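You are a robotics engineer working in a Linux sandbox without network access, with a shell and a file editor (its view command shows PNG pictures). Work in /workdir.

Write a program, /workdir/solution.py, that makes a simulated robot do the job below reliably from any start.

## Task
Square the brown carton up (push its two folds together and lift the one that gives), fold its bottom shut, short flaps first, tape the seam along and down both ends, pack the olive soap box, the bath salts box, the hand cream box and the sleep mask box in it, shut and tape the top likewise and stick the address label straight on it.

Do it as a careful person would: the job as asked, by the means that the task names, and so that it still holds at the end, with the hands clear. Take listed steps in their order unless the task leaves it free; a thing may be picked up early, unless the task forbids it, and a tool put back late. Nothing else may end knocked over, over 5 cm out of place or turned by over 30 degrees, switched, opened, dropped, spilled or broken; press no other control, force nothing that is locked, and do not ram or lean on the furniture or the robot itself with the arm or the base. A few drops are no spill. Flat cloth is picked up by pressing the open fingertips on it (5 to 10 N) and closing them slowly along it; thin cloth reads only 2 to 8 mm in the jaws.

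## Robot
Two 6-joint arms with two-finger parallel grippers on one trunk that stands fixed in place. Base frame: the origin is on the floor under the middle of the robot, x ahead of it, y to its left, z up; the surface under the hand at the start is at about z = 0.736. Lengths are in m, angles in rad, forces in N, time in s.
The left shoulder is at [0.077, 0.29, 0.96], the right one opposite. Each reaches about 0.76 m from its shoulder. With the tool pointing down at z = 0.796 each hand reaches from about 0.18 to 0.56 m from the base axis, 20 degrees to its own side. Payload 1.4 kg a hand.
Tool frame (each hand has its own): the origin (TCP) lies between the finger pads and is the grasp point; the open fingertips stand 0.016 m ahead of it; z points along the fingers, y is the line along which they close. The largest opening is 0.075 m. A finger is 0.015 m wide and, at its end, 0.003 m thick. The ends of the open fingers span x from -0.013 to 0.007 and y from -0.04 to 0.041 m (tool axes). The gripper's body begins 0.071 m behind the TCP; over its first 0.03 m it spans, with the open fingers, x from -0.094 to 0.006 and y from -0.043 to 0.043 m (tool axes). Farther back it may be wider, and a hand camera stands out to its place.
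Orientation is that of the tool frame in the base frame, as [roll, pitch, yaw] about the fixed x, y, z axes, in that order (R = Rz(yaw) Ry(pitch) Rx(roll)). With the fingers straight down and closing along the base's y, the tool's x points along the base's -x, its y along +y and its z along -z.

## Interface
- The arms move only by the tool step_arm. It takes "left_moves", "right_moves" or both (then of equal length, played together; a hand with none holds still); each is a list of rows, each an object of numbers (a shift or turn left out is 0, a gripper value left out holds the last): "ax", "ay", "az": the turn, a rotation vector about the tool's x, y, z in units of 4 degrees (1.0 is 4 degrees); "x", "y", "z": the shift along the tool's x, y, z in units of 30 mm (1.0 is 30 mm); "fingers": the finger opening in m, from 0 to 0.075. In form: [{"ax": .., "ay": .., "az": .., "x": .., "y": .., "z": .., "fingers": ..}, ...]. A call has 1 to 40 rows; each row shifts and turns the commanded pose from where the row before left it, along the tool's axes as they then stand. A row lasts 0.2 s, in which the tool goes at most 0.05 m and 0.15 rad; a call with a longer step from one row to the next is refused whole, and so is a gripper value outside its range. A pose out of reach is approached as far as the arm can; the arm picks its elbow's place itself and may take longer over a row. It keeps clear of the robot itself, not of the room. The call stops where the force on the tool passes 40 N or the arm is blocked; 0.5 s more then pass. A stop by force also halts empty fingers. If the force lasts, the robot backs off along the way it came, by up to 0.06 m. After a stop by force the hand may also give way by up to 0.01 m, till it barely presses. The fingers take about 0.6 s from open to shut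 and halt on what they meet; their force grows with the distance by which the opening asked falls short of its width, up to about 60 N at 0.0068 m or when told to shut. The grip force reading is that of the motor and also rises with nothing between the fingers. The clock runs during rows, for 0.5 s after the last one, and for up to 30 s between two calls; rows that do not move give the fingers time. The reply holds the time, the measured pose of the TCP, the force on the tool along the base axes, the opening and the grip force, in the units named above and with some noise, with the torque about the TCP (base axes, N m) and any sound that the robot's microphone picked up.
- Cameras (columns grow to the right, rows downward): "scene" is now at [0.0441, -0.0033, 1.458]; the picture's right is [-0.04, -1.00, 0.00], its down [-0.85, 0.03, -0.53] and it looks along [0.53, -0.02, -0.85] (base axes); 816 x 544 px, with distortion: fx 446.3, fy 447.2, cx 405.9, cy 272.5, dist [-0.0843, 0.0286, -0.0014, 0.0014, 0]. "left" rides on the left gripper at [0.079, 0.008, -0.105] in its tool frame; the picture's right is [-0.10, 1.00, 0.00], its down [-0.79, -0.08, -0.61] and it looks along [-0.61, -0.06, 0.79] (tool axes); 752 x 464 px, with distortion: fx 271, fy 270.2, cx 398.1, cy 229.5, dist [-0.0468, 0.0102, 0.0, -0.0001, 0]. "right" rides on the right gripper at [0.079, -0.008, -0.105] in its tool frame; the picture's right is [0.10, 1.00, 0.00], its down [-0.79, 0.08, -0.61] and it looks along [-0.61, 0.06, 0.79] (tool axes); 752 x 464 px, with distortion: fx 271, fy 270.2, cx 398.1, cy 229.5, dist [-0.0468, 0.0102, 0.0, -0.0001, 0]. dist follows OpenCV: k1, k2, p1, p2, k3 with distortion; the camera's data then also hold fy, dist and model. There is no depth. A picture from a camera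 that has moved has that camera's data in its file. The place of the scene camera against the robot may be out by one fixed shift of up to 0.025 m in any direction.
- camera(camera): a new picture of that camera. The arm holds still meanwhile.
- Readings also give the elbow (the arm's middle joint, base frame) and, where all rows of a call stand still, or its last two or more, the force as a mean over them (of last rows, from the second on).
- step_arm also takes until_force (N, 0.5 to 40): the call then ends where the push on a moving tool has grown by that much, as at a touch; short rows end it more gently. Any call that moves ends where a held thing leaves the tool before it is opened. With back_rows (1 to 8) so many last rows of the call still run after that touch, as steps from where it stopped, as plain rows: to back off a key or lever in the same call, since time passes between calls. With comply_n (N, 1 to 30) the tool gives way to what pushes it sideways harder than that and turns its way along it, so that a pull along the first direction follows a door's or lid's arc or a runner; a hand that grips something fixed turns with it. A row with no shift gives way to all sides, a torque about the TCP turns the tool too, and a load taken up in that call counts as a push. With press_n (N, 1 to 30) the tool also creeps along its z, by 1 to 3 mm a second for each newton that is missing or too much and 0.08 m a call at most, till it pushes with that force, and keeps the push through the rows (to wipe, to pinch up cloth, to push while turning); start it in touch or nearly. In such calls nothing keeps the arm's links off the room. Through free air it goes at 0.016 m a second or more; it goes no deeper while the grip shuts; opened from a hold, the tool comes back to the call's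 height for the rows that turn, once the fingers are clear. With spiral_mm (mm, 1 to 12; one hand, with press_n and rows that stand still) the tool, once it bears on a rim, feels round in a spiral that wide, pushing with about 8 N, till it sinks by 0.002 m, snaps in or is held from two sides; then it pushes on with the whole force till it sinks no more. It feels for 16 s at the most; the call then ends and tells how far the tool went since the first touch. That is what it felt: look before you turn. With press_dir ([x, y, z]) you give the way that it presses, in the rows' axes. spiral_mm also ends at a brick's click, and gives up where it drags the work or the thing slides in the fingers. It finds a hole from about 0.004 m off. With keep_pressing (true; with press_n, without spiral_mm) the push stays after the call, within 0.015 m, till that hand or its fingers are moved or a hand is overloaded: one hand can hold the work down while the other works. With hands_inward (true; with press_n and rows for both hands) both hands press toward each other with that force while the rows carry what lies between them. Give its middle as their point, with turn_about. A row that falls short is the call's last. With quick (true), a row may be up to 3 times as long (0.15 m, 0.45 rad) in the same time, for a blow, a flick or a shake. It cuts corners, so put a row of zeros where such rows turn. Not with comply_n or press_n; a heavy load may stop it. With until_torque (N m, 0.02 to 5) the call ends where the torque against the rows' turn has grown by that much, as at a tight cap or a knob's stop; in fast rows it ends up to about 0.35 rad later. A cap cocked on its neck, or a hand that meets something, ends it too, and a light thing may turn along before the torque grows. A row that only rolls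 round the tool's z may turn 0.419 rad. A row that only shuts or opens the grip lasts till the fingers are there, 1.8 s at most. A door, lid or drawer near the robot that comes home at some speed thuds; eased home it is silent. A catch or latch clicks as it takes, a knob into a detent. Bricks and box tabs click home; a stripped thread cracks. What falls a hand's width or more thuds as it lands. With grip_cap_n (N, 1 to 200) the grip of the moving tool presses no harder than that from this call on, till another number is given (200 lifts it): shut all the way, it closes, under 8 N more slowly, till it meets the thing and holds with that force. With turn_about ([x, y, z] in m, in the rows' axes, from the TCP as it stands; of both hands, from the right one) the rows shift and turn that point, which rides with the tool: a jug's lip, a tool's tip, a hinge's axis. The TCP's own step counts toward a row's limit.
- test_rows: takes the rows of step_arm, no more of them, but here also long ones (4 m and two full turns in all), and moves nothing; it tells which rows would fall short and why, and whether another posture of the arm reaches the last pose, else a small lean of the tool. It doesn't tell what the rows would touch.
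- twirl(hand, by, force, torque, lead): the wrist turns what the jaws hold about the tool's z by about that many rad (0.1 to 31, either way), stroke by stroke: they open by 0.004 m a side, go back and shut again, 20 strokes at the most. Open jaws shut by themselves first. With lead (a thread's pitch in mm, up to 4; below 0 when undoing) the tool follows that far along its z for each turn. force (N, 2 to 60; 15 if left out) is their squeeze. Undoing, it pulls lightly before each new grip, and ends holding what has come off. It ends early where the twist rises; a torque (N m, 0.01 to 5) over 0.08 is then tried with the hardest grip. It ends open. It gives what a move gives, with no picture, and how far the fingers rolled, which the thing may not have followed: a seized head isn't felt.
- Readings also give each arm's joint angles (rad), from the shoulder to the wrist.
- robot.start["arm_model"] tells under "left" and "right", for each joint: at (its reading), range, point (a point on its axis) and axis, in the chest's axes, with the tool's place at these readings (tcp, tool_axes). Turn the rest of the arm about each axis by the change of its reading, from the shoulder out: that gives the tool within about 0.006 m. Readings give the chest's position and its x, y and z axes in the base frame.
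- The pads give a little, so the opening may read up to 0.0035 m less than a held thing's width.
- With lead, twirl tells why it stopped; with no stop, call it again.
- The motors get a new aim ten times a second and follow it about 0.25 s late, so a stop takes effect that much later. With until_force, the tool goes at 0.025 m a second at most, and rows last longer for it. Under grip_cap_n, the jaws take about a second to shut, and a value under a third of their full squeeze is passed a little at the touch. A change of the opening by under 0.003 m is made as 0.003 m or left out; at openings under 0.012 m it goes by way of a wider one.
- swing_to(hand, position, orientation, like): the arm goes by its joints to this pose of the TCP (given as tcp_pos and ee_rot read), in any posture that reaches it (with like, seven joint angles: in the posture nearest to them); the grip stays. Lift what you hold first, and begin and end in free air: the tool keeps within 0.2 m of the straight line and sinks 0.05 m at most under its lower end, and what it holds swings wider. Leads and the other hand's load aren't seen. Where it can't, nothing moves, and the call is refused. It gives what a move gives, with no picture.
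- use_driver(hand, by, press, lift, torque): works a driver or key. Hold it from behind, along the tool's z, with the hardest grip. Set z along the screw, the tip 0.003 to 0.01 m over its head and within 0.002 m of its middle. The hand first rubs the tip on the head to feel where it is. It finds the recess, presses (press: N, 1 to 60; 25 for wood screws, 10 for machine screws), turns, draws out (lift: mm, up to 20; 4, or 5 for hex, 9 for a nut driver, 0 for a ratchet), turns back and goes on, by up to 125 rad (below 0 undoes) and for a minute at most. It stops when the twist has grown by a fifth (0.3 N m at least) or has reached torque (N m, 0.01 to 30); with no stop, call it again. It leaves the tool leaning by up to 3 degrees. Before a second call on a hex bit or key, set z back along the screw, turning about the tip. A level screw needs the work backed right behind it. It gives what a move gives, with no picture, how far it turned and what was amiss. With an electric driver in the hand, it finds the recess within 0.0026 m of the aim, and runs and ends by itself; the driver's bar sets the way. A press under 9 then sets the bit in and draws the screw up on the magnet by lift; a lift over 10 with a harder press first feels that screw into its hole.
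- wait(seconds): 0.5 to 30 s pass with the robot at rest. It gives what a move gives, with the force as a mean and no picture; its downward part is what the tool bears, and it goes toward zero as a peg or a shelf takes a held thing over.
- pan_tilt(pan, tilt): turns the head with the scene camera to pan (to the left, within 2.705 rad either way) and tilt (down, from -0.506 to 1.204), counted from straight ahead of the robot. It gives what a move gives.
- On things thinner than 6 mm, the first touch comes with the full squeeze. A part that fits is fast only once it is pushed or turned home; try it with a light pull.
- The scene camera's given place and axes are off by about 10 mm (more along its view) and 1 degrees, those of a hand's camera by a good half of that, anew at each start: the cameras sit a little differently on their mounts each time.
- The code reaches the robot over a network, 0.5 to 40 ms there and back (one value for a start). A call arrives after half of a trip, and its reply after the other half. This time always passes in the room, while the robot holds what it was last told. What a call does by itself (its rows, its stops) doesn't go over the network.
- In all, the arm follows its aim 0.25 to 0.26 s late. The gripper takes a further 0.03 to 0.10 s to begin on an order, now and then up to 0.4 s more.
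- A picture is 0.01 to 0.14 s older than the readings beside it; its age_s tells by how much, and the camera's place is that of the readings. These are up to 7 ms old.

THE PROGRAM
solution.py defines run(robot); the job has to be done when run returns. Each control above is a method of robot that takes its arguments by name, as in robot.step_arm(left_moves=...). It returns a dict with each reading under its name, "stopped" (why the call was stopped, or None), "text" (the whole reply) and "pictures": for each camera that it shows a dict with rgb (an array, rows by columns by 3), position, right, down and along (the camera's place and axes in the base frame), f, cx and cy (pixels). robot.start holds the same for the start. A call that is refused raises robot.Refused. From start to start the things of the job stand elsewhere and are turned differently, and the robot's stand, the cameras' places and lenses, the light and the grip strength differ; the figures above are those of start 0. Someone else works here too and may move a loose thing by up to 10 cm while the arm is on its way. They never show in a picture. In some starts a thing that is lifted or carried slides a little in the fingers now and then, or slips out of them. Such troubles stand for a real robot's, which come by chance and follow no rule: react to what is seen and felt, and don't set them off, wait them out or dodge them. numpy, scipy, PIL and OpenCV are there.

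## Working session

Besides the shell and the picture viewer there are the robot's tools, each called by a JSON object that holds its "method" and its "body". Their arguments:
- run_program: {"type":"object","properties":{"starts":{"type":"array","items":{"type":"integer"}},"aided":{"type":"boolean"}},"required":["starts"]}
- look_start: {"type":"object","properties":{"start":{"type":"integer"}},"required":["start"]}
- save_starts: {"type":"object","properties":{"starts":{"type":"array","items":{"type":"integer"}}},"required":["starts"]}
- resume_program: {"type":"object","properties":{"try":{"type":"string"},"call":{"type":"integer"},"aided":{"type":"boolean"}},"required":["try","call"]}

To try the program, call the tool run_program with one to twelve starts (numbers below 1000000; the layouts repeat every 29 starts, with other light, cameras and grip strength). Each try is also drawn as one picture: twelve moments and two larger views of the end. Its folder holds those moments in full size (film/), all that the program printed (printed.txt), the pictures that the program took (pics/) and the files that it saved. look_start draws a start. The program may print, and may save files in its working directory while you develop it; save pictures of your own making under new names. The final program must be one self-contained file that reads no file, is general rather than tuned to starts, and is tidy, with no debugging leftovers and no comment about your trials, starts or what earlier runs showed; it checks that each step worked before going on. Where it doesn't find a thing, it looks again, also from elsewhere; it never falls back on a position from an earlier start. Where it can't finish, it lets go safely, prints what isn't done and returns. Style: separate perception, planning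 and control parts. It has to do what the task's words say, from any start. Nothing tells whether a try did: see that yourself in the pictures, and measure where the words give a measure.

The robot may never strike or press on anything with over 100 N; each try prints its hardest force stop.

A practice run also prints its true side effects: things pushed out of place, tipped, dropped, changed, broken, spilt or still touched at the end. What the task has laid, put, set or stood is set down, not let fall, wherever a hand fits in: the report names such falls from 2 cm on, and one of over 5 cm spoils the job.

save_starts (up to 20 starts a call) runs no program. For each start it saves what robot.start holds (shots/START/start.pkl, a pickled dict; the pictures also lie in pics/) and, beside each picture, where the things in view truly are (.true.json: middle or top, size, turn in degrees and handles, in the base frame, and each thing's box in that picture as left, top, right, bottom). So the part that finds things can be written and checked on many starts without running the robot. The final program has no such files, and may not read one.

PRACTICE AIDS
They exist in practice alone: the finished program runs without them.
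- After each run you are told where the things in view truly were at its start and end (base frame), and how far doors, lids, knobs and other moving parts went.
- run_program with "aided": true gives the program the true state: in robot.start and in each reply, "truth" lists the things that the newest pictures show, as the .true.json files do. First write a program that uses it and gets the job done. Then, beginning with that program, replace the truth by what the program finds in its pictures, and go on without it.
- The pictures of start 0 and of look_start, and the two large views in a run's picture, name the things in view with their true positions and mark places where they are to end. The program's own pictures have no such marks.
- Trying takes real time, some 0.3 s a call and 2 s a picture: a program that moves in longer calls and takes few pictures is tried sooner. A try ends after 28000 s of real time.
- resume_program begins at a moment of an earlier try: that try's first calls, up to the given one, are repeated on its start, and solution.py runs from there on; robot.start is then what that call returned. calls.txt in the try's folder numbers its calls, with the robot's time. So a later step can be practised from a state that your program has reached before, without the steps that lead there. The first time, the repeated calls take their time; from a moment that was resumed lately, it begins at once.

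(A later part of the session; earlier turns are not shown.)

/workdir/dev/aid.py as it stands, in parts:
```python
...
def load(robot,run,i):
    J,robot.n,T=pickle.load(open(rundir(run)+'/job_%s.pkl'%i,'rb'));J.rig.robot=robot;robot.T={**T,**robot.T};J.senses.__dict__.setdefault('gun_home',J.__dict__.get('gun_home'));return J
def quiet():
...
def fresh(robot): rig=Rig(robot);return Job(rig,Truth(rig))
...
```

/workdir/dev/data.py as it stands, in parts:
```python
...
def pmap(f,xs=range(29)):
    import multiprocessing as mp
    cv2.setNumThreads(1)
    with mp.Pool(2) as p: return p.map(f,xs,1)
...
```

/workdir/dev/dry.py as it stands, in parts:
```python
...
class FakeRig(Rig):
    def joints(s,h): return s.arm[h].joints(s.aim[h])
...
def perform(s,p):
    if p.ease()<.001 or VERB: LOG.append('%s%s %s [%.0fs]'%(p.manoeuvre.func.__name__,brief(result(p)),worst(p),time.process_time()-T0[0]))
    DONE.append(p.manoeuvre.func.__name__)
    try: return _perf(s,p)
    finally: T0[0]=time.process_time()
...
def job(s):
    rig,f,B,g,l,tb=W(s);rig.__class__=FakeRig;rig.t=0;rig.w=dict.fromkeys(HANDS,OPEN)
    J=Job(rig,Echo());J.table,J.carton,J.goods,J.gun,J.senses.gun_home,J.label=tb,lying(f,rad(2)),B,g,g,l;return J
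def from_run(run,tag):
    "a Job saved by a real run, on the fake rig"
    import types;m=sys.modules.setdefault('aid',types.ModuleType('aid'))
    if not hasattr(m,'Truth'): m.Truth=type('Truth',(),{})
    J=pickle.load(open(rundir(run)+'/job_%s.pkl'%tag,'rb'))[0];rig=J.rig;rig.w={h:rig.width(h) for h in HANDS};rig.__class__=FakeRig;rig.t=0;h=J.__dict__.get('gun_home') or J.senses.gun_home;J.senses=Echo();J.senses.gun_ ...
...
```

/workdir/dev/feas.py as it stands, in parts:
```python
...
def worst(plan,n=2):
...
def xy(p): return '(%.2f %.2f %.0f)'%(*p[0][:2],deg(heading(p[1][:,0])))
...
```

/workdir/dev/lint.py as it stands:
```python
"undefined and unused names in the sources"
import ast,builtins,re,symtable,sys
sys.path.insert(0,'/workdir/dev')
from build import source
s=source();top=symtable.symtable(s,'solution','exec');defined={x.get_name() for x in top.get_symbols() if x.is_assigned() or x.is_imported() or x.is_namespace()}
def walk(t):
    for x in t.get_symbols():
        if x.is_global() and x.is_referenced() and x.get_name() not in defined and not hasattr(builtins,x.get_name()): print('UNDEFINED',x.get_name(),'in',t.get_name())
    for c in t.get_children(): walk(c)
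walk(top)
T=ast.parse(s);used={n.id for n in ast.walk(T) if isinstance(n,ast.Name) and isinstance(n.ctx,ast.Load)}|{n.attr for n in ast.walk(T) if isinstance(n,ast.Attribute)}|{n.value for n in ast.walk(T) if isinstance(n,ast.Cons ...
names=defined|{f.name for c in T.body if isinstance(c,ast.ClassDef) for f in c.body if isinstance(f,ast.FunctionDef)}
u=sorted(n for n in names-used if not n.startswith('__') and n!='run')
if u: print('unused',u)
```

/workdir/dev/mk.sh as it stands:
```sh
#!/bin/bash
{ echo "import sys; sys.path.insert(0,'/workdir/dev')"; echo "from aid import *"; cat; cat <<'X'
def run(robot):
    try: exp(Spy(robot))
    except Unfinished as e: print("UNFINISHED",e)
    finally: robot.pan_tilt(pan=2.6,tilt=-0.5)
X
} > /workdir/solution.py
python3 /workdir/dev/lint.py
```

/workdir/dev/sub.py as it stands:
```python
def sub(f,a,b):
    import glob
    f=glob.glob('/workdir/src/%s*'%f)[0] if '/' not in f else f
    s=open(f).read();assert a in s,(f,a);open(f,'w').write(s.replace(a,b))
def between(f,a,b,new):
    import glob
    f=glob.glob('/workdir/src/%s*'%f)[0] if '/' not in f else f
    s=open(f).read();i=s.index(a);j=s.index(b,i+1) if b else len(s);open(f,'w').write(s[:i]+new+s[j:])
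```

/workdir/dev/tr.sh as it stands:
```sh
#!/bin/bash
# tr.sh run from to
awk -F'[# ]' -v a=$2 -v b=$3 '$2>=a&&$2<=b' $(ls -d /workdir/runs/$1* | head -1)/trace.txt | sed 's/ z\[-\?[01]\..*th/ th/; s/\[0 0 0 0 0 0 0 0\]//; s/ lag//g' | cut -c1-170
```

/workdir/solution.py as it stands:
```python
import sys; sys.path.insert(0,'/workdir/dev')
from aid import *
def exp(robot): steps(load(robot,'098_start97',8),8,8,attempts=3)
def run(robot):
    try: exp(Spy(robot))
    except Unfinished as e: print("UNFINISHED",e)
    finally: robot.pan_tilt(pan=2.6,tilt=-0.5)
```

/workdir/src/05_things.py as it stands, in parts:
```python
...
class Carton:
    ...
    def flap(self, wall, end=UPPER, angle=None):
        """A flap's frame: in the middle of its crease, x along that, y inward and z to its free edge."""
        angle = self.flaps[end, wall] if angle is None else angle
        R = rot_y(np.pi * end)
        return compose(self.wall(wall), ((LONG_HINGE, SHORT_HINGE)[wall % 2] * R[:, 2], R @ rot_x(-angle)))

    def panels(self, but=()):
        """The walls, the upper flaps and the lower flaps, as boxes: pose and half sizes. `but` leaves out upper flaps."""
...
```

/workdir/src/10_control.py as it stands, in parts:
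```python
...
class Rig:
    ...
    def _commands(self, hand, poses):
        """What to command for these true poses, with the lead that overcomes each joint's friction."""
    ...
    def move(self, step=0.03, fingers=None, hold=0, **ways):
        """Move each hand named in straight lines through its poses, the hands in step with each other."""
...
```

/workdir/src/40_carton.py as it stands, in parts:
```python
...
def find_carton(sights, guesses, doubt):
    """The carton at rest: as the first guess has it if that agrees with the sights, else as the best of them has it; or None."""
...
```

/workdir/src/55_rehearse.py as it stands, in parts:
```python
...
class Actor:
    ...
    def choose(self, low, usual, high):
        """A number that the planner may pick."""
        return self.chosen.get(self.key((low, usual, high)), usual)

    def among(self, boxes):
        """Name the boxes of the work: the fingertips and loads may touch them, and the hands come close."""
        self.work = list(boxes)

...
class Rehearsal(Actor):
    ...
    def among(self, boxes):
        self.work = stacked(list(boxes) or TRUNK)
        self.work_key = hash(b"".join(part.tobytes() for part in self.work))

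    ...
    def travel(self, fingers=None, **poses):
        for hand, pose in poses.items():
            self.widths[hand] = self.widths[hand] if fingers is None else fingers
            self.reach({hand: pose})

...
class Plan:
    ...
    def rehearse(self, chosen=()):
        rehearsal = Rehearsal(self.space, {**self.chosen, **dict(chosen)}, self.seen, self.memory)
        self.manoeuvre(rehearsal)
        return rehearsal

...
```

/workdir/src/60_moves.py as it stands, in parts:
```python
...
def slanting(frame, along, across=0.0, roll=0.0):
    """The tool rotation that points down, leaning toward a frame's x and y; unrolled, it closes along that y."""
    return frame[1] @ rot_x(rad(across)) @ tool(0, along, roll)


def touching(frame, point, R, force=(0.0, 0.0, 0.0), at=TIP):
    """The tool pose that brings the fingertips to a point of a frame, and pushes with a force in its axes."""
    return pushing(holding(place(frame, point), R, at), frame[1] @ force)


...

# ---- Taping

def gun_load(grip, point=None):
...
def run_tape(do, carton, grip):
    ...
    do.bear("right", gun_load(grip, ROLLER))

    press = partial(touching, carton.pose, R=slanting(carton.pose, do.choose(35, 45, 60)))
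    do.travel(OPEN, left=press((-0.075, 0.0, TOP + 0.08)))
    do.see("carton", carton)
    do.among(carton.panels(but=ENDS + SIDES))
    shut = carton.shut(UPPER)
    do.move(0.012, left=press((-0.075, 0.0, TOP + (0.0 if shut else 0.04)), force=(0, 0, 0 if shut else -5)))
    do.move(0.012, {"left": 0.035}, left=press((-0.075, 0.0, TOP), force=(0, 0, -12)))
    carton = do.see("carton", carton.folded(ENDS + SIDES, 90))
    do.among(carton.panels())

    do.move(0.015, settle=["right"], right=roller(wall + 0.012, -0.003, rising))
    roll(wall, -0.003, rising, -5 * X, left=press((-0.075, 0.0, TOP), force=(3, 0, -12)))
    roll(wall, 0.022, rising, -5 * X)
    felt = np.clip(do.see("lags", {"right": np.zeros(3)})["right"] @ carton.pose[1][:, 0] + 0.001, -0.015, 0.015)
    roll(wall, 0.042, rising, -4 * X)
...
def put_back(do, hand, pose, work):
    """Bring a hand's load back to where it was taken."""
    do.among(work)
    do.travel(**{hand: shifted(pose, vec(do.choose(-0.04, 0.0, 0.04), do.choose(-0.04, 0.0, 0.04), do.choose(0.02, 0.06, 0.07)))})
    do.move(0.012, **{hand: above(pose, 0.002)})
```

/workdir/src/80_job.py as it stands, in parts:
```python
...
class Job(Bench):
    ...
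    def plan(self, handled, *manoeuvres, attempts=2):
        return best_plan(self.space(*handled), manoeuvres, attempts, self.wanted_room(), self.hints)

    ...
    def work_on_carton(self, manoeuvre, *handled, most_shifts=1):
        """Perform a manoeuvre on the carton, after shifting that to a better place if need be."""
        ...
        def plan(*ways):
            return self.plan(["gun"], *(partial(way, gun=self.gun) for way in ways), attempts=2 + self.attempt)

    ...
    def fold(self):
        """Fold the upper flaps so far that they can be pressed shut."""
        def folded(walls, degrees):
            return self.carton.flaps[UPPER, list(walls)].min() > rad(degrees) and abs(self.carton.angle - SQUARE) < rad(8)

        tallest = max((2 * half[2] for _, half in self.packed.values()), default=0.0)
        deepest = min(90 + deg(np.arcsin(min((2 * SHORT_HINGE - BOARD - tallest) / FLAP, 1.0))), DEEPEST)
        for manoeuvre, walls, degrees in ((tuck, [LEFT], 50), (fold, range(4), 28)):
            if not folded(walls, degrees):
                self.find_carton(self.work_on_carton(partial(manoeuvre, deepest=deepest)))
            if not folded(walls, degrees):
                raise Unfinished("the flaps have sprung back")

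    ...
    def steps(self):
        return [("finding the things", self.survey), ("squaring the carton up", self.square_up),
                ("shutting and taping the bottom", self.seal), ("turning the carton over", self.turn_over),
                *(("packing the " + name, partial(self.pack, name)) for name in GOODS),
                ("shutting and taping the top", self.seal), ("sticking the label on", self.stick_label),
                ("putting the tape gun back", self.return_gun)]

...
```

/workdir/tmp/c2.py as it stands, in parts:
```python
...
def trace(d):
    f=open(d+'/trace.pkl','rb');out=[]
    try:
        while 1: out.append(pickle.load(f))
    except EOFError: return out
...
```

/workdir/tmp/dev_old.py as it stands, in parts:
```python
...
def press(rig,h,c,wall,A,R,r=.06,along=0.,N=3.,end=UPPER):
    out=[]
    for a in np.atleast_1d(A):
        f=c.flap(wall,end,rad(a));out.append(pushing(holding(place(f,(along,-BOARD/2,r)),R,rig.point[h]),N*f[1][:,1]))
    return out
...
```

```bash
cd /workdir && cat > tmp/c6.py <<'E'
import sys,re,glob
for d in sorted(glob.glob('runs/'+sys.argv[1])):
    L=open(d+'/trace.txt').read().split('\n');o=[]
    for i,l in enumerate(L):
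        if 'gun_grip' in l:
            m=[x for x in L[i:i+12] if re.match(r'#\d+ carton',x)][:2]
            for x in m:
                u=re.findall(r'up\[([^\]]*)\]',x)
                if len(u)==2:
                    a,e=[list(map(int,k.split())) for k in u];o.append('%d/%d(%+d%+d)'%(a[0]-e[0],a[2]-e[2],e[0],e[2]))
            o.append('|')
    print(d[5:],*o)
E
python3 tmp/c6.py '09[689]*'; bash dev/tr.sh 099_start97 678 690 | cut -c1-150;  bash dev/tr.sh 099_start97 706 713 | cut -c1-150
```

```text
096_start69 39/42(+0-1) 90/90(+0+1) | 38/42(+0-1) 90/90(+0+1) |
096_start70 38/41(+0-1) 90/91(+0-1) | 38/41(-1+0) 90/91(+0-1) |
096_start73 39/42(+0-2) 90/90(+0-1) | 38/41(+0+0) 90/90(+0+0) |
096_start80 39/43(+0+0) 90/90(+0-1) | 39/42(+0+0) 90/90(+0-1) |
096_start81 39/42(+0-1) 90/90(+0+0) | 37/41(+0-1) 90/90(+0-1) |
096_start82 39/42(+0+2) 91/90(+0+0) | 38/41(+0+0) 90/91(+0-1) |
096_start83 39/43(+0+1) 90/91(+0-1) |
096_start84 39/43(+0-1) 90/90(+0+1) | 39/42(+0+0) 90/90(+0-1) |
096_start85 39/42(+0+0) 91/91(-1-1) | 39/42(+0-1) 90/91(+0-1) |
096_start86 39/41(+0+0) 90/90(+0-1) | 38/42(+0-2) 90/90(-1-1) |
096_start87
096_start88 39/42(+0+1) 91/91(+0-1) | | 38/41(+0+0) 90/91(+1-1) |
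098_start100 39/41(+0-1) 90/91(+0+0) | 35/34(-1-1) 90/90(+0+1) |
098_start89 38/42(-1-1) 91/90(+0+0) | 39/43(-1+0) 90/90(+0+1) |
098_start90 39/42(-1+0) 91/90(-1+0) | 38/42(+0+0) 91/90(-1-1) |
098_start91 38/42(+0+0) 91/91(+0-1) | | 38/42(+0-1) 90/91(+0-1) |
098_start92 39/41(+0-1) 90/91(-1-1) | 39/42(+0-1) 90/91(+0-1) |
098_start93 39/42(+0+1) 90/90(+0-1) | 38/41(+0+0) 90/90(+0-1) |
098_start94 39/41(+0-1) 90/91(+1-1) | 37/42(+1-1) 90/90(+0-1) |
098_start95 39/41(+0+0) 90/90(+1+0) |
098_start96 39/42(+0+0) 91/90(+0+1) | 39/41(+0+0) 90/90(+0-1) |
098_start97 39/42(+0-1) 91/90(-1+0) |
098_start98 39/41(+0+2) 90/90(+0+1) | 39/41(+0+0) 90/90(+0+1) |
098_start99 39/42(-1+1) 90/91(+0-1) |
099_start97 34/38(+0-1) 33/61(+55+29) | 32/35(+0-1) 31/68(+56+21) | 31/38(-1-1) 30/70(+57+18) |
#678 seize:289 r[0 0 8] P[1 0 0] w40.0 C[463 -106 800] y-86 th89 [90 0 90 90 -1 88 44 86]
#679 seize:290 r[-7 2 5] P[2 0 0] w2.8 C[471 -105 800] y-85 th89 [90 0 90 90 12 88 43 85]
#680 bend:293 r[-4 -2 6] P[1 1 -3] w2.8 C[466 -106 800] y-87 th89 [90 0 90 90 45 87 43 87]
#681 fold_flaps:328 l[3 3 13] P[0 -2 -5] w3.4 r[-3 -2 11] P[2 2 -2] w3.7 C[468 -105 800] y-88 th89 [90 0 90 90 73 89 67 89]
#682 fold_flaps:329 l[3 4 0] P[0 -2 -1] w2.8 r[-5 -1 6] P[1 1 -1] w2.5 C[467 -104 800] y-88 th89 [90 0 90 90 42 87 40 87]
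#683 fold_flaps:330 r[-5 -1 6] P[1 1 -1] w32.5 C[467 -104 800] y-88 th89 [90 0 90 90 38 87 40 87]
#684 fold_flaps:331 r[-2 0 5] P[0 0 0] w32.5 C[467 -104 800] y-88 th89 [90 0 90 90 38 87 40 87]
#685 fold:352 r[-1 0 0] P[1 0 0] w0.0 C[467 -104 800] y-88 th89 [90 0 90 90 38 87 40 87]
#686 draw:342 l[-7 0 1] P[3 -4 -2] w2.5 C[482 -168 800] y-57 th89 [90 0 90 90 38 87 41 87]
#687 draw:343 l[-4 1 0] P[1 -2 -1] w32.5 C[482 -168 800] y-57 th89 [90 0 90 90 38 86 34 87]
#688 draw:344 l[-1 2 -3] P[1 -3 -1] w32.5 C[481 -168 800] y-57 th89 [90 0 90 90 38 86 34 87]
#689 rest:37 l[-2 0 1] P[1 -1 0] w0.0 C[481 -168 800] y-57 th89 [0 0 0 0 0 86 34 0]
#706 run_tape:481 l[0 1 -1] P[0 0 0] w75.0 C[481 -168 800] y-57 th89 [0 90 0 0 38 86 34 87]
#707 run_tape:481 l[-2 1 -1] P[0 0 0] w75.0 C[481 -168 800] y-57 th89 [0 90 0 0 38 86 34 87]
#708 run_tape:481 l[1 0 -3] P[0 0 1] w75.0 C[481 -168 800] y-57 th89 [0 90 0 0 38 86 34 87]
#710 carton d[-1 0 1] r[0 0 1] th90 up[34 86 37 85] lo[87 90 89 90] ERR d[1 1 -3] r[0 0 1] th-1 up[0 0 -1 -2] lo[0 1 0 0] ag0.86
#711 run_tape:485 l[4 8 -10] P[-2 1 -2] w75.0 C[479 -169 800] y-56 th89 [0 90 0 0 49 86 33 88]
#712 run_tape:486 l[14 3 23] P[1 -5 -17] w37.5 C[481 -181 800] y-54 th89 [0 90 0 0 60 88 33 88]
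```

```bash
cd /workdir && for r in 098_start100 098_start9[0-3]; do for d in runs/$r; do grep -A7 "fold_flaps:32[0-9] l.* r.* [67][0-9] [89][0-9] [678][0-9] [89][0-9]\]" $d/trace.txt | grep "fold_flaps:32[56]\|draw:34[01]" | sed 's/ z\[-\?[01]\..*th/ th/; s/ lag//g' | cut -c1-150; echo; done; done
```

```text
#492 fold_flaps:325 l[5 1 18] P[0 -2 -9] w4.1 r[6 -3 15] P[-1 1 -6] w6.4 C[401 -118 784] y-87 th90 [90 0 90 90 67 88 66 88]
#493 fold_flaps:326 l[5 2 2] P[-1 -2 -1] w2.7 r[-3 -1 4] P[1 2 -2] w2.6 C[397 -117 784] y-87 th90 [90 0 90 90 41 87 40 86]
#498 draw:340 l[-6 -2 0] P[1 0 -1] w32.8 C[407 -168 784] y-62 th90 [90 0 90 90 34 86 35 86]
#499 draw:341 l[0 -1 -1] P[-1 2 1] w32.7 C[406 -167 784] y-63 th90 [90 0 90 90 34 86 35 86]




#574 fold_flaps:325 l[7 -2 9] P[-1 0 -4] w2.9 r[-1 -1 2] P[3 2 -4] w2.6 C[419 -196 795] y-98 th90 [90 0 90 90 79 89 72 89]
#575 fold_flaps:326 l[6 -1 3] P[-1 1 -1] w2.6 r[-2 2 4] P[1 0 0] w2.6 C[419 -196 795] y-98 th90 [90 0 90 90 42 86 39 87]
#580 draw:340 l[4 1 4] P[0 -1 -1] w32.5 C[425 -153 795] y-55 th90 [90 0 90 90 41 86 37 87]
#581 draw:341 l[1 1 0] P[0 -1 0] w32.5 C[425 -153 795] y-55 th90 [90 0 90 90 41 86 37 87]
```

```bash
cd /workdir && cat runs/098*/trace.txt | grep "run_tape:483" | grep -o "lag\[[^]]*\]" | tr '\n' ' '; cat > tmp/e.py <<'E'
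import sys;sys.path.insert(0,'/workdir/dev')
from sub import *
sub('60','''# ---- Taping
''','''def crease(do, carton):
    """Press both long flaps right down with the fingertips, so that they spring back less."""
    R = {hand: slanting(carton.pose, SIDE[hand] * do.choose(5, 30, 60), do.choose(-15, 5, 30), 90 - 90 * SIDE[hand] + do.choose(-60, 0, 60)) for hand in HANDS}

    def tips(angle, force):
        do.among(carton.folded(SIDES, max(angle, 30)).panels())
        return {hand: touching(carton.flap(SIDE_WALL[hand], UPPER, rad(angle)), (-0.045, -BOARD / 2, 0.06), R[hand], force * Y) for hand in HANDS}

    do.travel(0.0, **tips(8, 0))
    carton = do.see("carton", carton)
    for angle, force in ((30, 0), (50, 3), (70, 4), (90, 6), (90, 6), (65, 0), (40, 0), (15, 0)):
        do.move(0.01, **tips(angle, force))
    return carton.folded(SIDES, 43)


# ---- Taping
''')
sub('60','''do.move(0.012, {"left": 0.035}, left=press(''','''do.move(0.012, {"left": 0.035}, within=0.02, left=press(''')
sub('80','''        for manoeuvre, walls, degrees in ((tuck, [LEFT], 50), (fold, range(4), 28)):
            if not folded(walls, degrees):
                self.find_carton(self.work_on_carton(partial(manoeuvre, deepest=deepest)))''','''        for manoeuvre, walls, degrees in ((partial(tuck, deepest=deepest), [LEFT], 50), (partial(fold, deepest=deepest), range(4), 26), (crease, SIDES, 36)):
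            if not folded(walls, degrees):
                self.find_carton(self.work_on_carton(manoeuvre))''')
E
python3 tmp/e.py; cat > tmp/c7.py <<'E'
import sys;sys.path.insert(0,'dev')
from dry import *
def one(a):
    J=from_run(*a);p=J.plan(['carton'],partial(crease,carton=J.carton));r=p.rehearse();print(*a,xy(J.carton.pose),worst(p),[round(float(p.chosen.get(k,k[1]))) for k in r.free],flush=True)
pmap(one,[(d[5:],'c'+l.split()[1][1:]) for d in sorted(glob.glob('runs/098_start9[0-5]')) for l in open(d+'/log.txt') if l.startswith('>') and ' tape ' in l])
E
python3 tmp/c7.py;  bash dev/mk.sh <<E
def exp(robot): steps(load(robot,'099_start97','c692'),8,8,attempts=2)
E
```

```text
lag[-3 1 10] lag[-3 -2 10] lag[-8 1 8] lag[-5 0 7] lag[-5 5 4] lag[-7 0 5] lag[-8 4 3] lag[-4 0 5] lag[-7 5 8] lag[-4 2 9] lag[-6 4 7] lag[-4 4 7] lag[-5 0 6] lag[-7 -3 5] lag[-4 3 8] lag[-5 1 5] lag[-7 4 5] lag[-6 3 6] lag[-3 5 7] lag[-5 3 7] lag[-5 3 7] 098_start90 c607 (0.43 -0.17 -56) 12 crease:365 r.J4 [43, 6, 7, 30, 13, 9]
098_start90 c246 (0.42 -0.16 -56) 11 crease:365 r.J4 [47, 5, -14, 21, 18, 5]
098_start91 c573 (0.41 -0.16 -57) 11 crease:365 r.J4 [39, 6, 11, 32, 12, 12]
098_start91 c220 (0.42 -0.19 -57) 11 crease:365 r.J4 [46, 3, -9, 24, 21, 13]
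098_start91 c606 (0.40 -0.15 -61) 12 crease:365 r.J4 [37, 8, 8, 34, 9, 6]
098_start92 c206 (0.48 -0.21 -55) 9 crease:368 arms [53, 7, -5, 21, 25, 10]
098_start92 c590 (0.47 -0.18 -58) 11 crease:368 arms [47, 8, -8, 27, 15, 5]
098_start93 c232 (0.41 -0.16 -55) 10 crease:368 arms [50, 8, -14, 21, 18, 4]
098_start93 c585 (0.42 -0.16 -55) 11 crease:365 r.J4 [43, 5, 18, 27, 13, 6]
098_start94 c230 (0.42 -0.17 -57) 12 crease:365 r.J4 [48, 6, -7, 20, 18, 1]
098_start94 c602 (0.43 -0.16 -55) 11 crease:365 r.J4 [45, 7, 3, 28, 13, 7]
098_start95 c196 (0.44 -0.18 -56) 10 crease:368 arms [46, 5, -13, 29, 20, 16]
098_start95 c592 (0.45 -0.14 -59) 12 crease:368 arms [40, 15, 8, 37, 10, 10]
```

{"method": "resume_program", "body": {"try": "099_start97", "call": 692, "aided": true}}

```text
start 97: the program ran to its end; ended at 1494 s after 107 calls; force stops 0; side effects: none; picture: runs/100_start97/film.png
truly, at the start (base frame, m): brown carton middle [0.544, -0.253, 0.749], turned -115.0 degrees; olive soap box middle [0.485, 0.015, 0.763], turned -82.0 degrees; brown carton inside top [0.504, -0.234, 0.831], turned -115.0 degrees; bath salts box middle [0.456, 0.103, 0.768], turned -1.0 degrees; hand cream box middle [0.59, -0.003, 0.763], turned -83.0 degrees; sleep mask box middle [0.618, 0.153, 0.761], turned 133.0 degrees; address label middle [0.706, -0.002, 0.823], turned -76.0 degrees; brown carton front bottom flap middle [0.462, -0.215, 0.749], turned to 0.0 degrees (shut 90.0, open 0.0); brown carton left bottom flap middle [0.478, -0.189, 0.756], turned to 0.0 degrees (shut 90.0, open 0.0); brown carton back bottom flap middle [0.394, -0.359, 0.759], turned to 0.0 degrees (shut 90.0, open 0.0); brown carton left wall middle [0.557, -0.226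, 0.756], turned to 2.0 degrees (shut 90.0, open 0.0); brown carton back wall middle [0.477, -0.398, 0.759], turned to 178.0 degrees (shut 90.0, open 0.0); brown carton left top flap middle [0.636, -0.263, 0.756], turned to 0.0 degrees (shut 90.0, open 0.0); brown carton front top flap middle [0.627, -0.292, 0.749], turned to 0.0 degrees (shut 90.0, open 0.0); twine spool middle [0.58, 0.261, 0.79], turned -96.0 degrees; brown carton back top flap middle [0.559, -0.437, 0.759], turned to 0.0 degrees (shut 90.0, open 0.0)
truly, at the end (base frame, m): brown carton middle [0.55, -0.122, 0.8], turned -57.0 degrees; address label middle [0.706, -0.002, 0.823], turned -76.0 degrees; red tape gun middle [0.477, -0.576, 0.777], turned 33.0 degrees; brown carton back top flap middle [0.448, -0.191, 0.85], turned to 90.3 degrees (shut 90.0, open 0.0); brown carton right top flap middle [0.521, -0.228, 0.847], turned to 90.0 degrees (shut 90.0, open 0.0); brown carton back wall middle [0.414, -0.214, 0.8], turned to 90.7 degrees (shut 90.0, open 0.0); brown carton right wall middle [0.544, -0.262, 0.8], turned to 89.3 degrees (shut 90.0, open 0.0); note pad middle [0.466, -0.803, 0.753], turned -104.0 degrees
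truly, parts that move: brown carton front bottom flap turns from 90 (shut) to 0 (open) degrees: 0 at the start, 0 to 90.1 on the way, 90 at the end; brown carton left bottom flap turns from 90 (shut) to 0 (open) degrees: 0 at the start, 0 to 89.8 on the way, 89.7 at the end; brown carton back bottom flap turns from 90 (shut) to 0 (open) degrees: 0 at the start, 0 to 90.1 on the way, 90 at the end; brown carton left wall turns from 90 (shut) to 0 (open) degrees: 2 at the start, 2 to 89.3 on the way, 89.3 at the end; brown carton back wall turns from 90 (shut) to 0 (open) degrees: 178 at the start, 90.7 to 178 on the way, 90.7 at the end; brown carton left top flap turns from 90 (shut) to 0 (open) degrees: 0 at the start, 0 to 107.4 on the way, 90 at the end; brown carton front top flap turns from 90 (shut) to 0 (open) degrees: 0 at the start, -1.4 to 90.3 on the way, 90.3 at the end; brown carton back top flap turns from 90 (shut) to 0 (open) degrees: 0 at the start, -2.6 to 90.3 on the way, 90.3 at the end
> #692 crease (0.48 -0.17 -57) 
  #694 right hand out of reach, approached as far as the arm can: row 7 (row 7: joint 4 at its end (1 is at the shoulder); short by 0.004 m and 0.07 rad)
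Trouble with shutting and taping the top: an arm was stopped: out of reach.
> #711 crease (0.48 -0.16 -57) 
> #732 tape (0.48 -0.17 -57) 
#746 gun_grip d[0 0 0] r[0 0 0] ERR d[5 1 -4] r[0 -2 0]
  #758 heard: rip
  #759 heard: snap, rip
  #762 heard: rip
  #765 heard: rip
  #770 heard: rip, rip
  #771 heard: rip, rip
  #772 heard: rip
  #774 heard: rip
  #778 heard: rip
  #779 heard: rip
  #780 heard: snap, rip
  #781 heard: snap
tape shares [1.0, 1.0, 1.0]
== step 9 at call 798 t 1489 cpu 17
```

```bash
cd /workdir && bash dev/tr.sh 100_start97 693 716 | cut -c1-150
```

```text
#693 crease:365 l[-2 2 -2] P[0 0 0] w0.0 C[481 -168 800] y-57 th89 [0 0 90 90 38 86 34 87]
#694 crease:365 r[-148 -432 -173] P[21 17 12] w59.8 C[481 -168 800] y-57 th89 [0 0 90 90 38 86 34 87]
#697 perform:157 l[0 0 0] P[0 0 0] w0.0 r[1 -1 3] P[0 0 -1] w59.8 C[481 -168 800] y-57 th89 [0 0 90 90 38 86 34 87]
#698 back_off:815 l[1 1 -3] P[0 0 0] w0.0 C[481 -168 800] y-57 th89 [0 0 0 90 38 86 34 87]
#699 perform:157 r[-2 3 -4] P[0 0 1] w74.7 C[481 -168 800] y-57 th89 [0 0 0 90 38 86 34 87]
#700 back_off:815 r[-2 3 -4] P[0 0 1] w74.7 C[481 -168 800] y-57 th89 [0 0 0 90 38 86 34 87]
#701 rest:37 l[-1 -1 -1] P[0 0 0] w0.0 C[481 -168 800] y-57 th89 [0 90 90 0 0 86 34 0]
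#702 rest:37 r[0 1 -2] P[-1 0 0] w0.0 C[482 -168 800] y-57 th89 [0 90 0 0 0 86 34 0]
#705 find carton d[0 1 -1] r[0 0 0] th90 up[36 86 38 85] lo[87 90 89 90] ERR d[2 2 -5] r[0 0 0] th-0 up[2 0 0 0] lo[0 1 0 0] ag0.69
#708 find gun d[4 9 0] r[0 0 -3] ERR d[-2 -1 0] r[0 0 0]
#711 find label d[2 0 0] r[0 0 1] ERR d[2 0 -4] r[0 0 0]
#712 crease:365 l[0 0 -2] P[-1 1 1] w0.0 C[481 -168 800] y-57 th89 [0 90 0 0 38 86 34 87]
#713 crease:365 r[-2 1 -5] P[0 0 1] w0.0 C[481 -168 800] y-57 th89 [0 90 0 0 38 86 34 87]
#714 crease:365 r[1 0 -1] P[1 0 -1] w0.0 C[481 -168 800] y-57 th89 [0 90 0 0 38 86 34 87]
#715 crease:365 l[-2 1 -4] P[-1 1 1] w0.0 C[481 -168 800] y-57 th89 [0 90 0 0 38 86 34 87]
#716 crease:365 l[0 1 -2] P[-1 1 1] w0.0 r[0 0 -4] P[0 0 0] w0.0 C[481 -168 800] y-57 th89 [0 90 0 0 38 86 34 87]
```

```bash
cd /workdir && grep -l "out of reach" runs/09*/log.txt runs/09*/printed.txt runs/08*/log.txt 2>/dev/null; cat > tmp/c8.py <<'E'
import sys;sys.path.insert(0,'dev')
from dry import *
J=from_run('099_start97','c692');p=J.plan(['carton'],partial(crease,carton=J.carton))
def fol(s,paths,fingers=None,hold=0,**k):
    for h,P in paths.items():
        if h=='right':
            for c in s._commands(h,P)[0][:12]: print(np.round(NOMINAL[h].joints(c),2),np.round(c[0],3))
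            sys.exit()
        s.aim[h]=P[-1]
FakeRig.follow=fol
J.perform(p)
E
python3 tmp/c8.py; sed -n 694,697p runs/100_start97/calls.txt | cut -c1-300; head -5 runs/100_start97/calls.txt | cut -c1-300
```

```text
runs/096_start83/log.txt
runs/096_start83/printed.txt
runs/084_start33/log.txt
[-1.11  0.25  1.79  1.32  0.49  1.65] [ 0.347 -0.504  1.047]
[-1.08  0.26  1.76  1.32  0.5   1.56] [ 0.354 -0.497  1.048]
[-1.05  0.28  1.73  1.32  0.51  1.47] [ 0.36  -0.489  1.049]
[-1.02  0.29  1.7   1.32  0.52  1.38] [ 0.366 -0.482  1.05 ]
[-0.99  0.31  1.68  1.33  0.53  1.29] [ 0.371 -0.474  1.05 ]
[-0.96  0.32  1.65  1.33  0.54  1.2 ] [ 0.377 -0.466  1.05 ]
[-0.93  0.34  1.62  1.33  0.55  1.11] [ 0.382 -0.458  1.049]
[-0.9   0.35  1.59  1.33  0.56  1.02] [ 0.386 -0.451  1.048]
[-0.87  0.37  1.56  1.33  0.57  0.93] [ 0.391 -0.443  1.047]
[-0.83  0.38  1.53  1.33  0.58  0.84] [ 0.395 -0.436  1.045]
[-0.8   0.4   1.5   1.33  0.59  0.75] [ 0.399 -0.429  1.043]
[-0.77  0.41  1.47  1.33  0.6   0.66] [ 0.403 -0.422  1.04 ]
694 1335.1 s step_arm
695 1335.9 s swing_to
696 1336.6 s swing_to
697 1339.3 s step_arm
1 0.8 s swing_to
2 1.5 s swing_to
3 4.4 s step_arm
4 5.5 s pan_tilt
5 5.5 s camera
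```

```bash
cd /workdir
timeout 550 python3 dev/dry.py "[14,20]" | cut -c1-200; bash dev/mk.sh <<E
def exp(robot): quiet();steps(fresh(robot),attempts=6)
E
df -h . | tail -1
```

```text
14 ok sim 906 cpu 87 move_gun*2 move_box*5
20 ok sim 934 cpu 93 move_gun*2 shift_open*1 move_box*5
/dev/vda        252G   20G   62G  25% /
```

{"method": "run_program", "body": {"starts": [101,102,103,104,105,106,107,108,109,110,111,112], "aided": true}}

```text
start 101: the program ran to its end; ended at 1224 s after 696 calls; force stops 0; side effects: none; picture: runs/101_start101/film.png
truly, at the start (base frame, m): brown carton middle [0.415, -0.135, 0.743], turned -92.0 degrees; olive soap box middle [0.365, 0.076, 0.757], turned 79.0 degrees; brown carton inside top [0.371, -0.133, 0.824], turned -92.0 degrees; bath salts box middle [0.437, 0.221, 0.763], turned 77.0 degrees; hand cream box middle [0.474, 0.082, 0.757], turned 60.0 degrees; sleep mask box middle [0.337, 0.208, 0.755], turned 159.0 degrees; address label middle [0.608, 0.067, 0.816], turned -90.0 degrees; twine spool middle [0.407, 0.32, 0.786], turned -87.0 degrees; brown carton left bottom flap middle [0.329, -0.101, 0.749], turned to 0.0 degrees (shut 90.0, open 0.0); brown carton front bottom flap middle [0.324, -0.131, 0.743], turned to 0.0 degrees (shut 90.0, open 0.0); brown carton left wall middle [0.416, -0.104, 0.749], turned to 2.0 degrees (shut 90.0, open 0.0); brown carton back bottom flap middle [0.318, -0.291, 0.752], turned to 0.0 degrees (shut 90.0, open 0.0); brown carton back wall middle [0.409, -0.294, 0.752], turned to 178.0 degrees (shut 90.0, open 0.0); brown carton left top flap middle [0.504, -0.108, 0.749], turned to 0.0 degrees (shut 90.0, open 0.0); brown carton front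 top flap middle [0.507, -0.138, 0.743], turned to 0.0 degrees (shut 90.0, open 0.0); brown carton back top flap middle [0.5, -0.298, 0.752], turned to 0.0 degrees (shut 90.0, open 0.0)
truly, at the end (base frame, m): brown carton middle [0.504, -0.126, 0.793], turned -59.0 degrees; address label middle [0.407, -0.192, 0.846], turned -147.0 degrees; red tape gun middle [0.477, -0.512, 0.77], turned 9.0 degrees; brown carton right top flap middle [0.471, -0.23, 0.84], turned to 89.9 degrees (shut 90.0, open 0.0); brown carton back top flap middle [0.4, -0.191, 0.844], turned to 90.2 degrees (shut 90.0, open 0.0); brown carton right wall middle [0.492, -0.265, 0.793], turned to 89.3 degrees (shut 90.0, open 0.0); brown carton back wall middle [0.365, -0.212, 0.793], turned to 90.7 degrees (shut 90.0, open 0.0); note pad middle [0.462, -0.748, 0.747], turned -95.0 degrees; brown carton front top flap middle [0.47, -0.147, 0.844], turned to 90.2 degrees (shut 90.0, open 0.0)
truly, parts that move: brown carton left bottom flap turns from 90 (shut) to 0 (open) degrees: 0 at the start, -43.6 to 130 on the way, 89.7 at the end; brown carton front bottom flap turns from 90 (shut) to 0 (open) degrees: 0 at the start, -3.1 to 90.3 on the way, 90 at the end; brown carton left wall turns from 90 (shut) to 0 (open) degrees: 2 at the start, 2 to 135 on the way, 89.3 at the end; brown carton back bottom flap turns from 90 (shut) to 0 (open) degrees: 0 at the start, -1.3 to 90.3 on the way, 90 at the end; brown carton back wall turns from 90 (shut) to 0 (open) degrees: 178 at the start, 45 to 178 on the way, 90.7 at the end; brown carton left top flap turns from 90 (shut) to 0 (open) degrees: 0 at the start, -0.6 to 131.5 on the way, 89.9 at the end; brown carton front top flap turns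 from 90 (shut) to 0 (open) degrees: 0 at the start, -1.5 to 90.3 on the way, 90.2 at the end; brown carton back top flap turns from 90 (shut) to 0 (open) degrees: 0 at the start, -2.8 to 90.3 on the way, 90.2 at the end

start 102: the program ran to its end; ended at 1589 s after 890 calls; force stops 0; side effects: none; picture: runs/101_start102/film.png
truly, at the start (base frame, m): brown carton middle [0.513, -0.222, 0.75], turned -98.0 degrees; olive soap box middle [0.433, 0.023, 0.763], turned 86.0 degrees; brown carton inside top [0.468, -0.216, 0.832], turned -98.0 degrees; bath salts box middle [0.5, 0.029, 0.767], turned 91.0 degrees; hand cream box middle [0.571, -0.023, 0.763], turned -62.0 degrees; sleep mask box middle [0.455, 0.141, 0.761], turned -6.0 degrees; address label middle [0.7, 0.039, 0.824], turned -73.0 degrees; brown carton left bottom flap middle [0.43, -0.181, 0.757], turned to 0.0 degrees (shut 90.0, open 0.0); brown carton front bottom flap middle [0.422, -0.21, 0.75], turned to 0.0 degrees (shut 90.0, open 0.0); brown carton back bottom flap middle [0.401, -0.369, 0.76], turned to 0.0 degrees (shut 90.0, open 0.0); brown carton left wall middle [0.517, -0.192, 0.757], turned to 2.0 degrees (shut 90.0, open 0.0); brown carton back wall middle [0.491, -0.381, 0.76], turned to 178.0 degrees (shut 90.0, open 0.0); brown carton left top flap middle [0.603, -0.204, 0.757], turned to 0.0 degrees (shut 90.0, open 0.0); brown carton front top flap middle [0.603, -0.234, 0.75], turned to 0.0 degrees (shut 90.0, open 0.0); twine spool middle [0.573, 0.284, 0.79], turned -94.0 degrees; brown carton back top flap middle [0.582, -0.393, 0.76], turned to 0.0 degrees (shut 90.0, open 0.0)
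truly, at the end (base frame, m): brown carton middle [0.549, -0.201, 0.801], turned -79.0 degrees; address label middle [0.44, -0.226, 0.853], turned -168.0 degrees; brown carton right top flap middle [0.483, -0.287, 0.848], turned to 90.0 degrees (shut 90.0, open 0.0); brown carton right wall middle [0.491, -0.327, 0.801], turned to 89.8 degrees (shut 90.0, open 0.0); red tape gun middle [0.54, -0.582, 0.777], turned 0.0 degrees; brown carton back top flap middle [0.429, -0.226, 0.851], turned to 90.3 degrees (shut 90.0, open 0.0); brown carton back wall middle [0.389, -0.234, 0.801], turned to 90.2 degrees (shut 90.0, open 0.0); brown carton front top flap middle [0.509, -0.209, 0.851], turned to 90.2 degrees (shut 90.0, open 0.0); note pad middle [0.495, -0.784, 0.755], turned -101.0 degrees; brown carton left top flap middle [0.455, -0.148, 0.848], turned to 90.0 degrees (shut 90.0, open 0.0)
truly, parts that move: brown carton left bottom flap turns from 90 (shut) to 0 (open) degrees: 0 at the start, -41.7 to 129.6 on the way, 89.7 at the end; brown carton front bottom flap turns from 90 (shut) to 0 (open) degrees: 0 at the start, -2.9 to 90.3 on the way, 90 at the end; brown carton back bottom flap turns from 90 (shut) to 0 (open) degrees: 0 at the start, -1.7 to 90.3 on the way, 90 at the end; brown carton left wall turns from 90 (shut) to 0 (open) degrees: 2 at the start, 2 to 134.3 on the way, 89.8 at the end; brown carton back wall turns from 90 (shut) to 0 (open) degrees: 178 at the start, 45.7 to 178 on the way, 90.2 at the end; brown carton left top flap turns from 90 (shut) to 0 (open) degrees: 0 at the start, -0.7 to 133.1 on the way, 90 at the end; brown carton front top flap turns from 90 (shut) to 0 (open) degrees: 0 at the start, -2.1 to 90.3 on the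 way, 90.2 at the end; brown carton back top flap turns from 90 (shut) to 0 (open) degrees: 0 at the start, -2.3 to 90.3 on the way, 90.3 at the end
Trouble with packing the olive soap box: the work has moved out of reach.
Trouble with shutting and taping the top: an arm was stopped: stopped in row 6 (right hand): the held thing left the tool; the com

start 103: the program ran to its end; ended at 1251 s after 700 calls; force stops 0; side effects: none; picture: runs/101_start103/film.png
truly, at the start (base frame, m): brown carton middle [0.498, -0.152, 0.741], turned -82.0 degrees; olive soap box middle [0.46, 0.084, 0.754], turned 12.0 degrees; brown carton inside top [0.454, -0.158, 0.823], turned -82.0 degrees; bath salts box middle [0.472, 0.259, 0.759], turned 14.0 degrees; hand cream box middle [0.591, 0.092, 0.754], turned 114.0 degrees; sleep mask box middle [0.623, 0.228, 0.752], turned 84.0 degrees; address label middle [0.694, 0.014, 0.814], turned -87.0 degrees; brown carton left bottom flap middle [0.407, -0.134, 0.748], turned to 0.0 degrees (shut 90.0, open 0.0); brown carton front bottom flap middle [0.407, -0.164, 0.741], turned to 0.0 degrees (shut 90.0, open 0.0); brown carton left wall middle [0.494, -0.122, 0.748], turned to 2.0 degrees (shut 90.0, open 0.0); brown carton back bottom flap middle [0.429, -0.323, 0.75], turned to 0.0 degrees (shut 90.0, open 0.0); twine spool middle [0.581, 0.322, 0.784], turned -97.0 degrees; brown carton left top flap middle [0.581, -0.111, 0.748], turned to 0.0 degrees (shut 90.0, open 0.0); brown carton back wall middle [0.519, -0.311, 0.75], turned to 178.0 degrees (shut 90.0, open 0.0); brown carton front top flap middle [0.588, -0.14, 0.741], turned to 0.0 degrees (shut 90.0, open 0.0); brown carton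 back top flap middle [0.61, -0.298, 0.75], turned to 0.0 degrees (shut 90.0, open 0.0)
truly, at the end (base frame, m): brown carton middle [0.542, -0.149, 0.792], turned -57.0 degrees; address label middle [0.443, -0.212, 0.844], turned -150.0 degrees; red tape gun middle [0.56, -0.551, 0.768], turned -10.0 degrees; brown carton back top flap middle [0.439, -0.216, 0.842], turned to 90.2 degrees (shut 90.0, open 0.0); brown carton right top flap middle [0.512, -0.253, 0.838], turned to 90.0 degrees (shut 90.0, open 0.0); brown carton back wall middle [0.405, -0.238, 0.792], turned to 90.2 degrees (shut 90.0, open 0.0); note pad middle [0.442, -0.739, 0.745], turned -105.0 degrees; brown carton right wall middle [0.534, -0.287, 0.792], turned to 89.8 degrees (shut 90.0, open 0.0); brown carton front top flap middle [0.508, -0.171, 0.842], turned to 90.2 degrees (shut 90.0, open 0.0); brown carton left top flap middle [0.435, -0.133, 0.838], turned to 90.0 degrees (shut 90.0, open 0.0)
truly, parts that move: brown carton left bottom flap turns from 90 (shut) to 0 (open) degrees: 0 at the start, -39 to 120.2 on the way, 89.7 at the end; brown carton front bottom flap turns from 90 (shut) to 0 (open) degrees: 0 at the start, -3.1 to 90.3 on the way, 90 at the end; brown carton left wall turns from 90 (shut) to 0 (open) degrees: 2 at the start, 2 to 133.1 on the way, 89.8 at the end; brown carton back bottom flap turns from 90 (shut) to 0 (open) degrees: 0 at the start, -1.4 to 90.3 on the way, 90 at the end; brown carton left top flap turns from 90 (shut) to 0 (open) degrees: 0 at the start, -1.4 to 128.1 on the way, 90 at the end; brown carton back wall turns from 90 (shut) to 0 (open) degrees: 178 at the start, 46.9 to 178 on the way, 90.2 at the end; brown carton front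 top flap turns from 90 (shut) to 0 (open) degrees: 0 at the start, -2 to 90.3 on the way, 90.2 at the end; brown carton back top flap turns from 90 (shut) to 0 (open) degrees: 0 at the start, -2.6 to 90.3 on the way, 90.2 at the end

start 104: the program ran to its end; ended at 1430 s after 770 calls; force stops 0; side effects: none; picture: runs/101_start104/film.png
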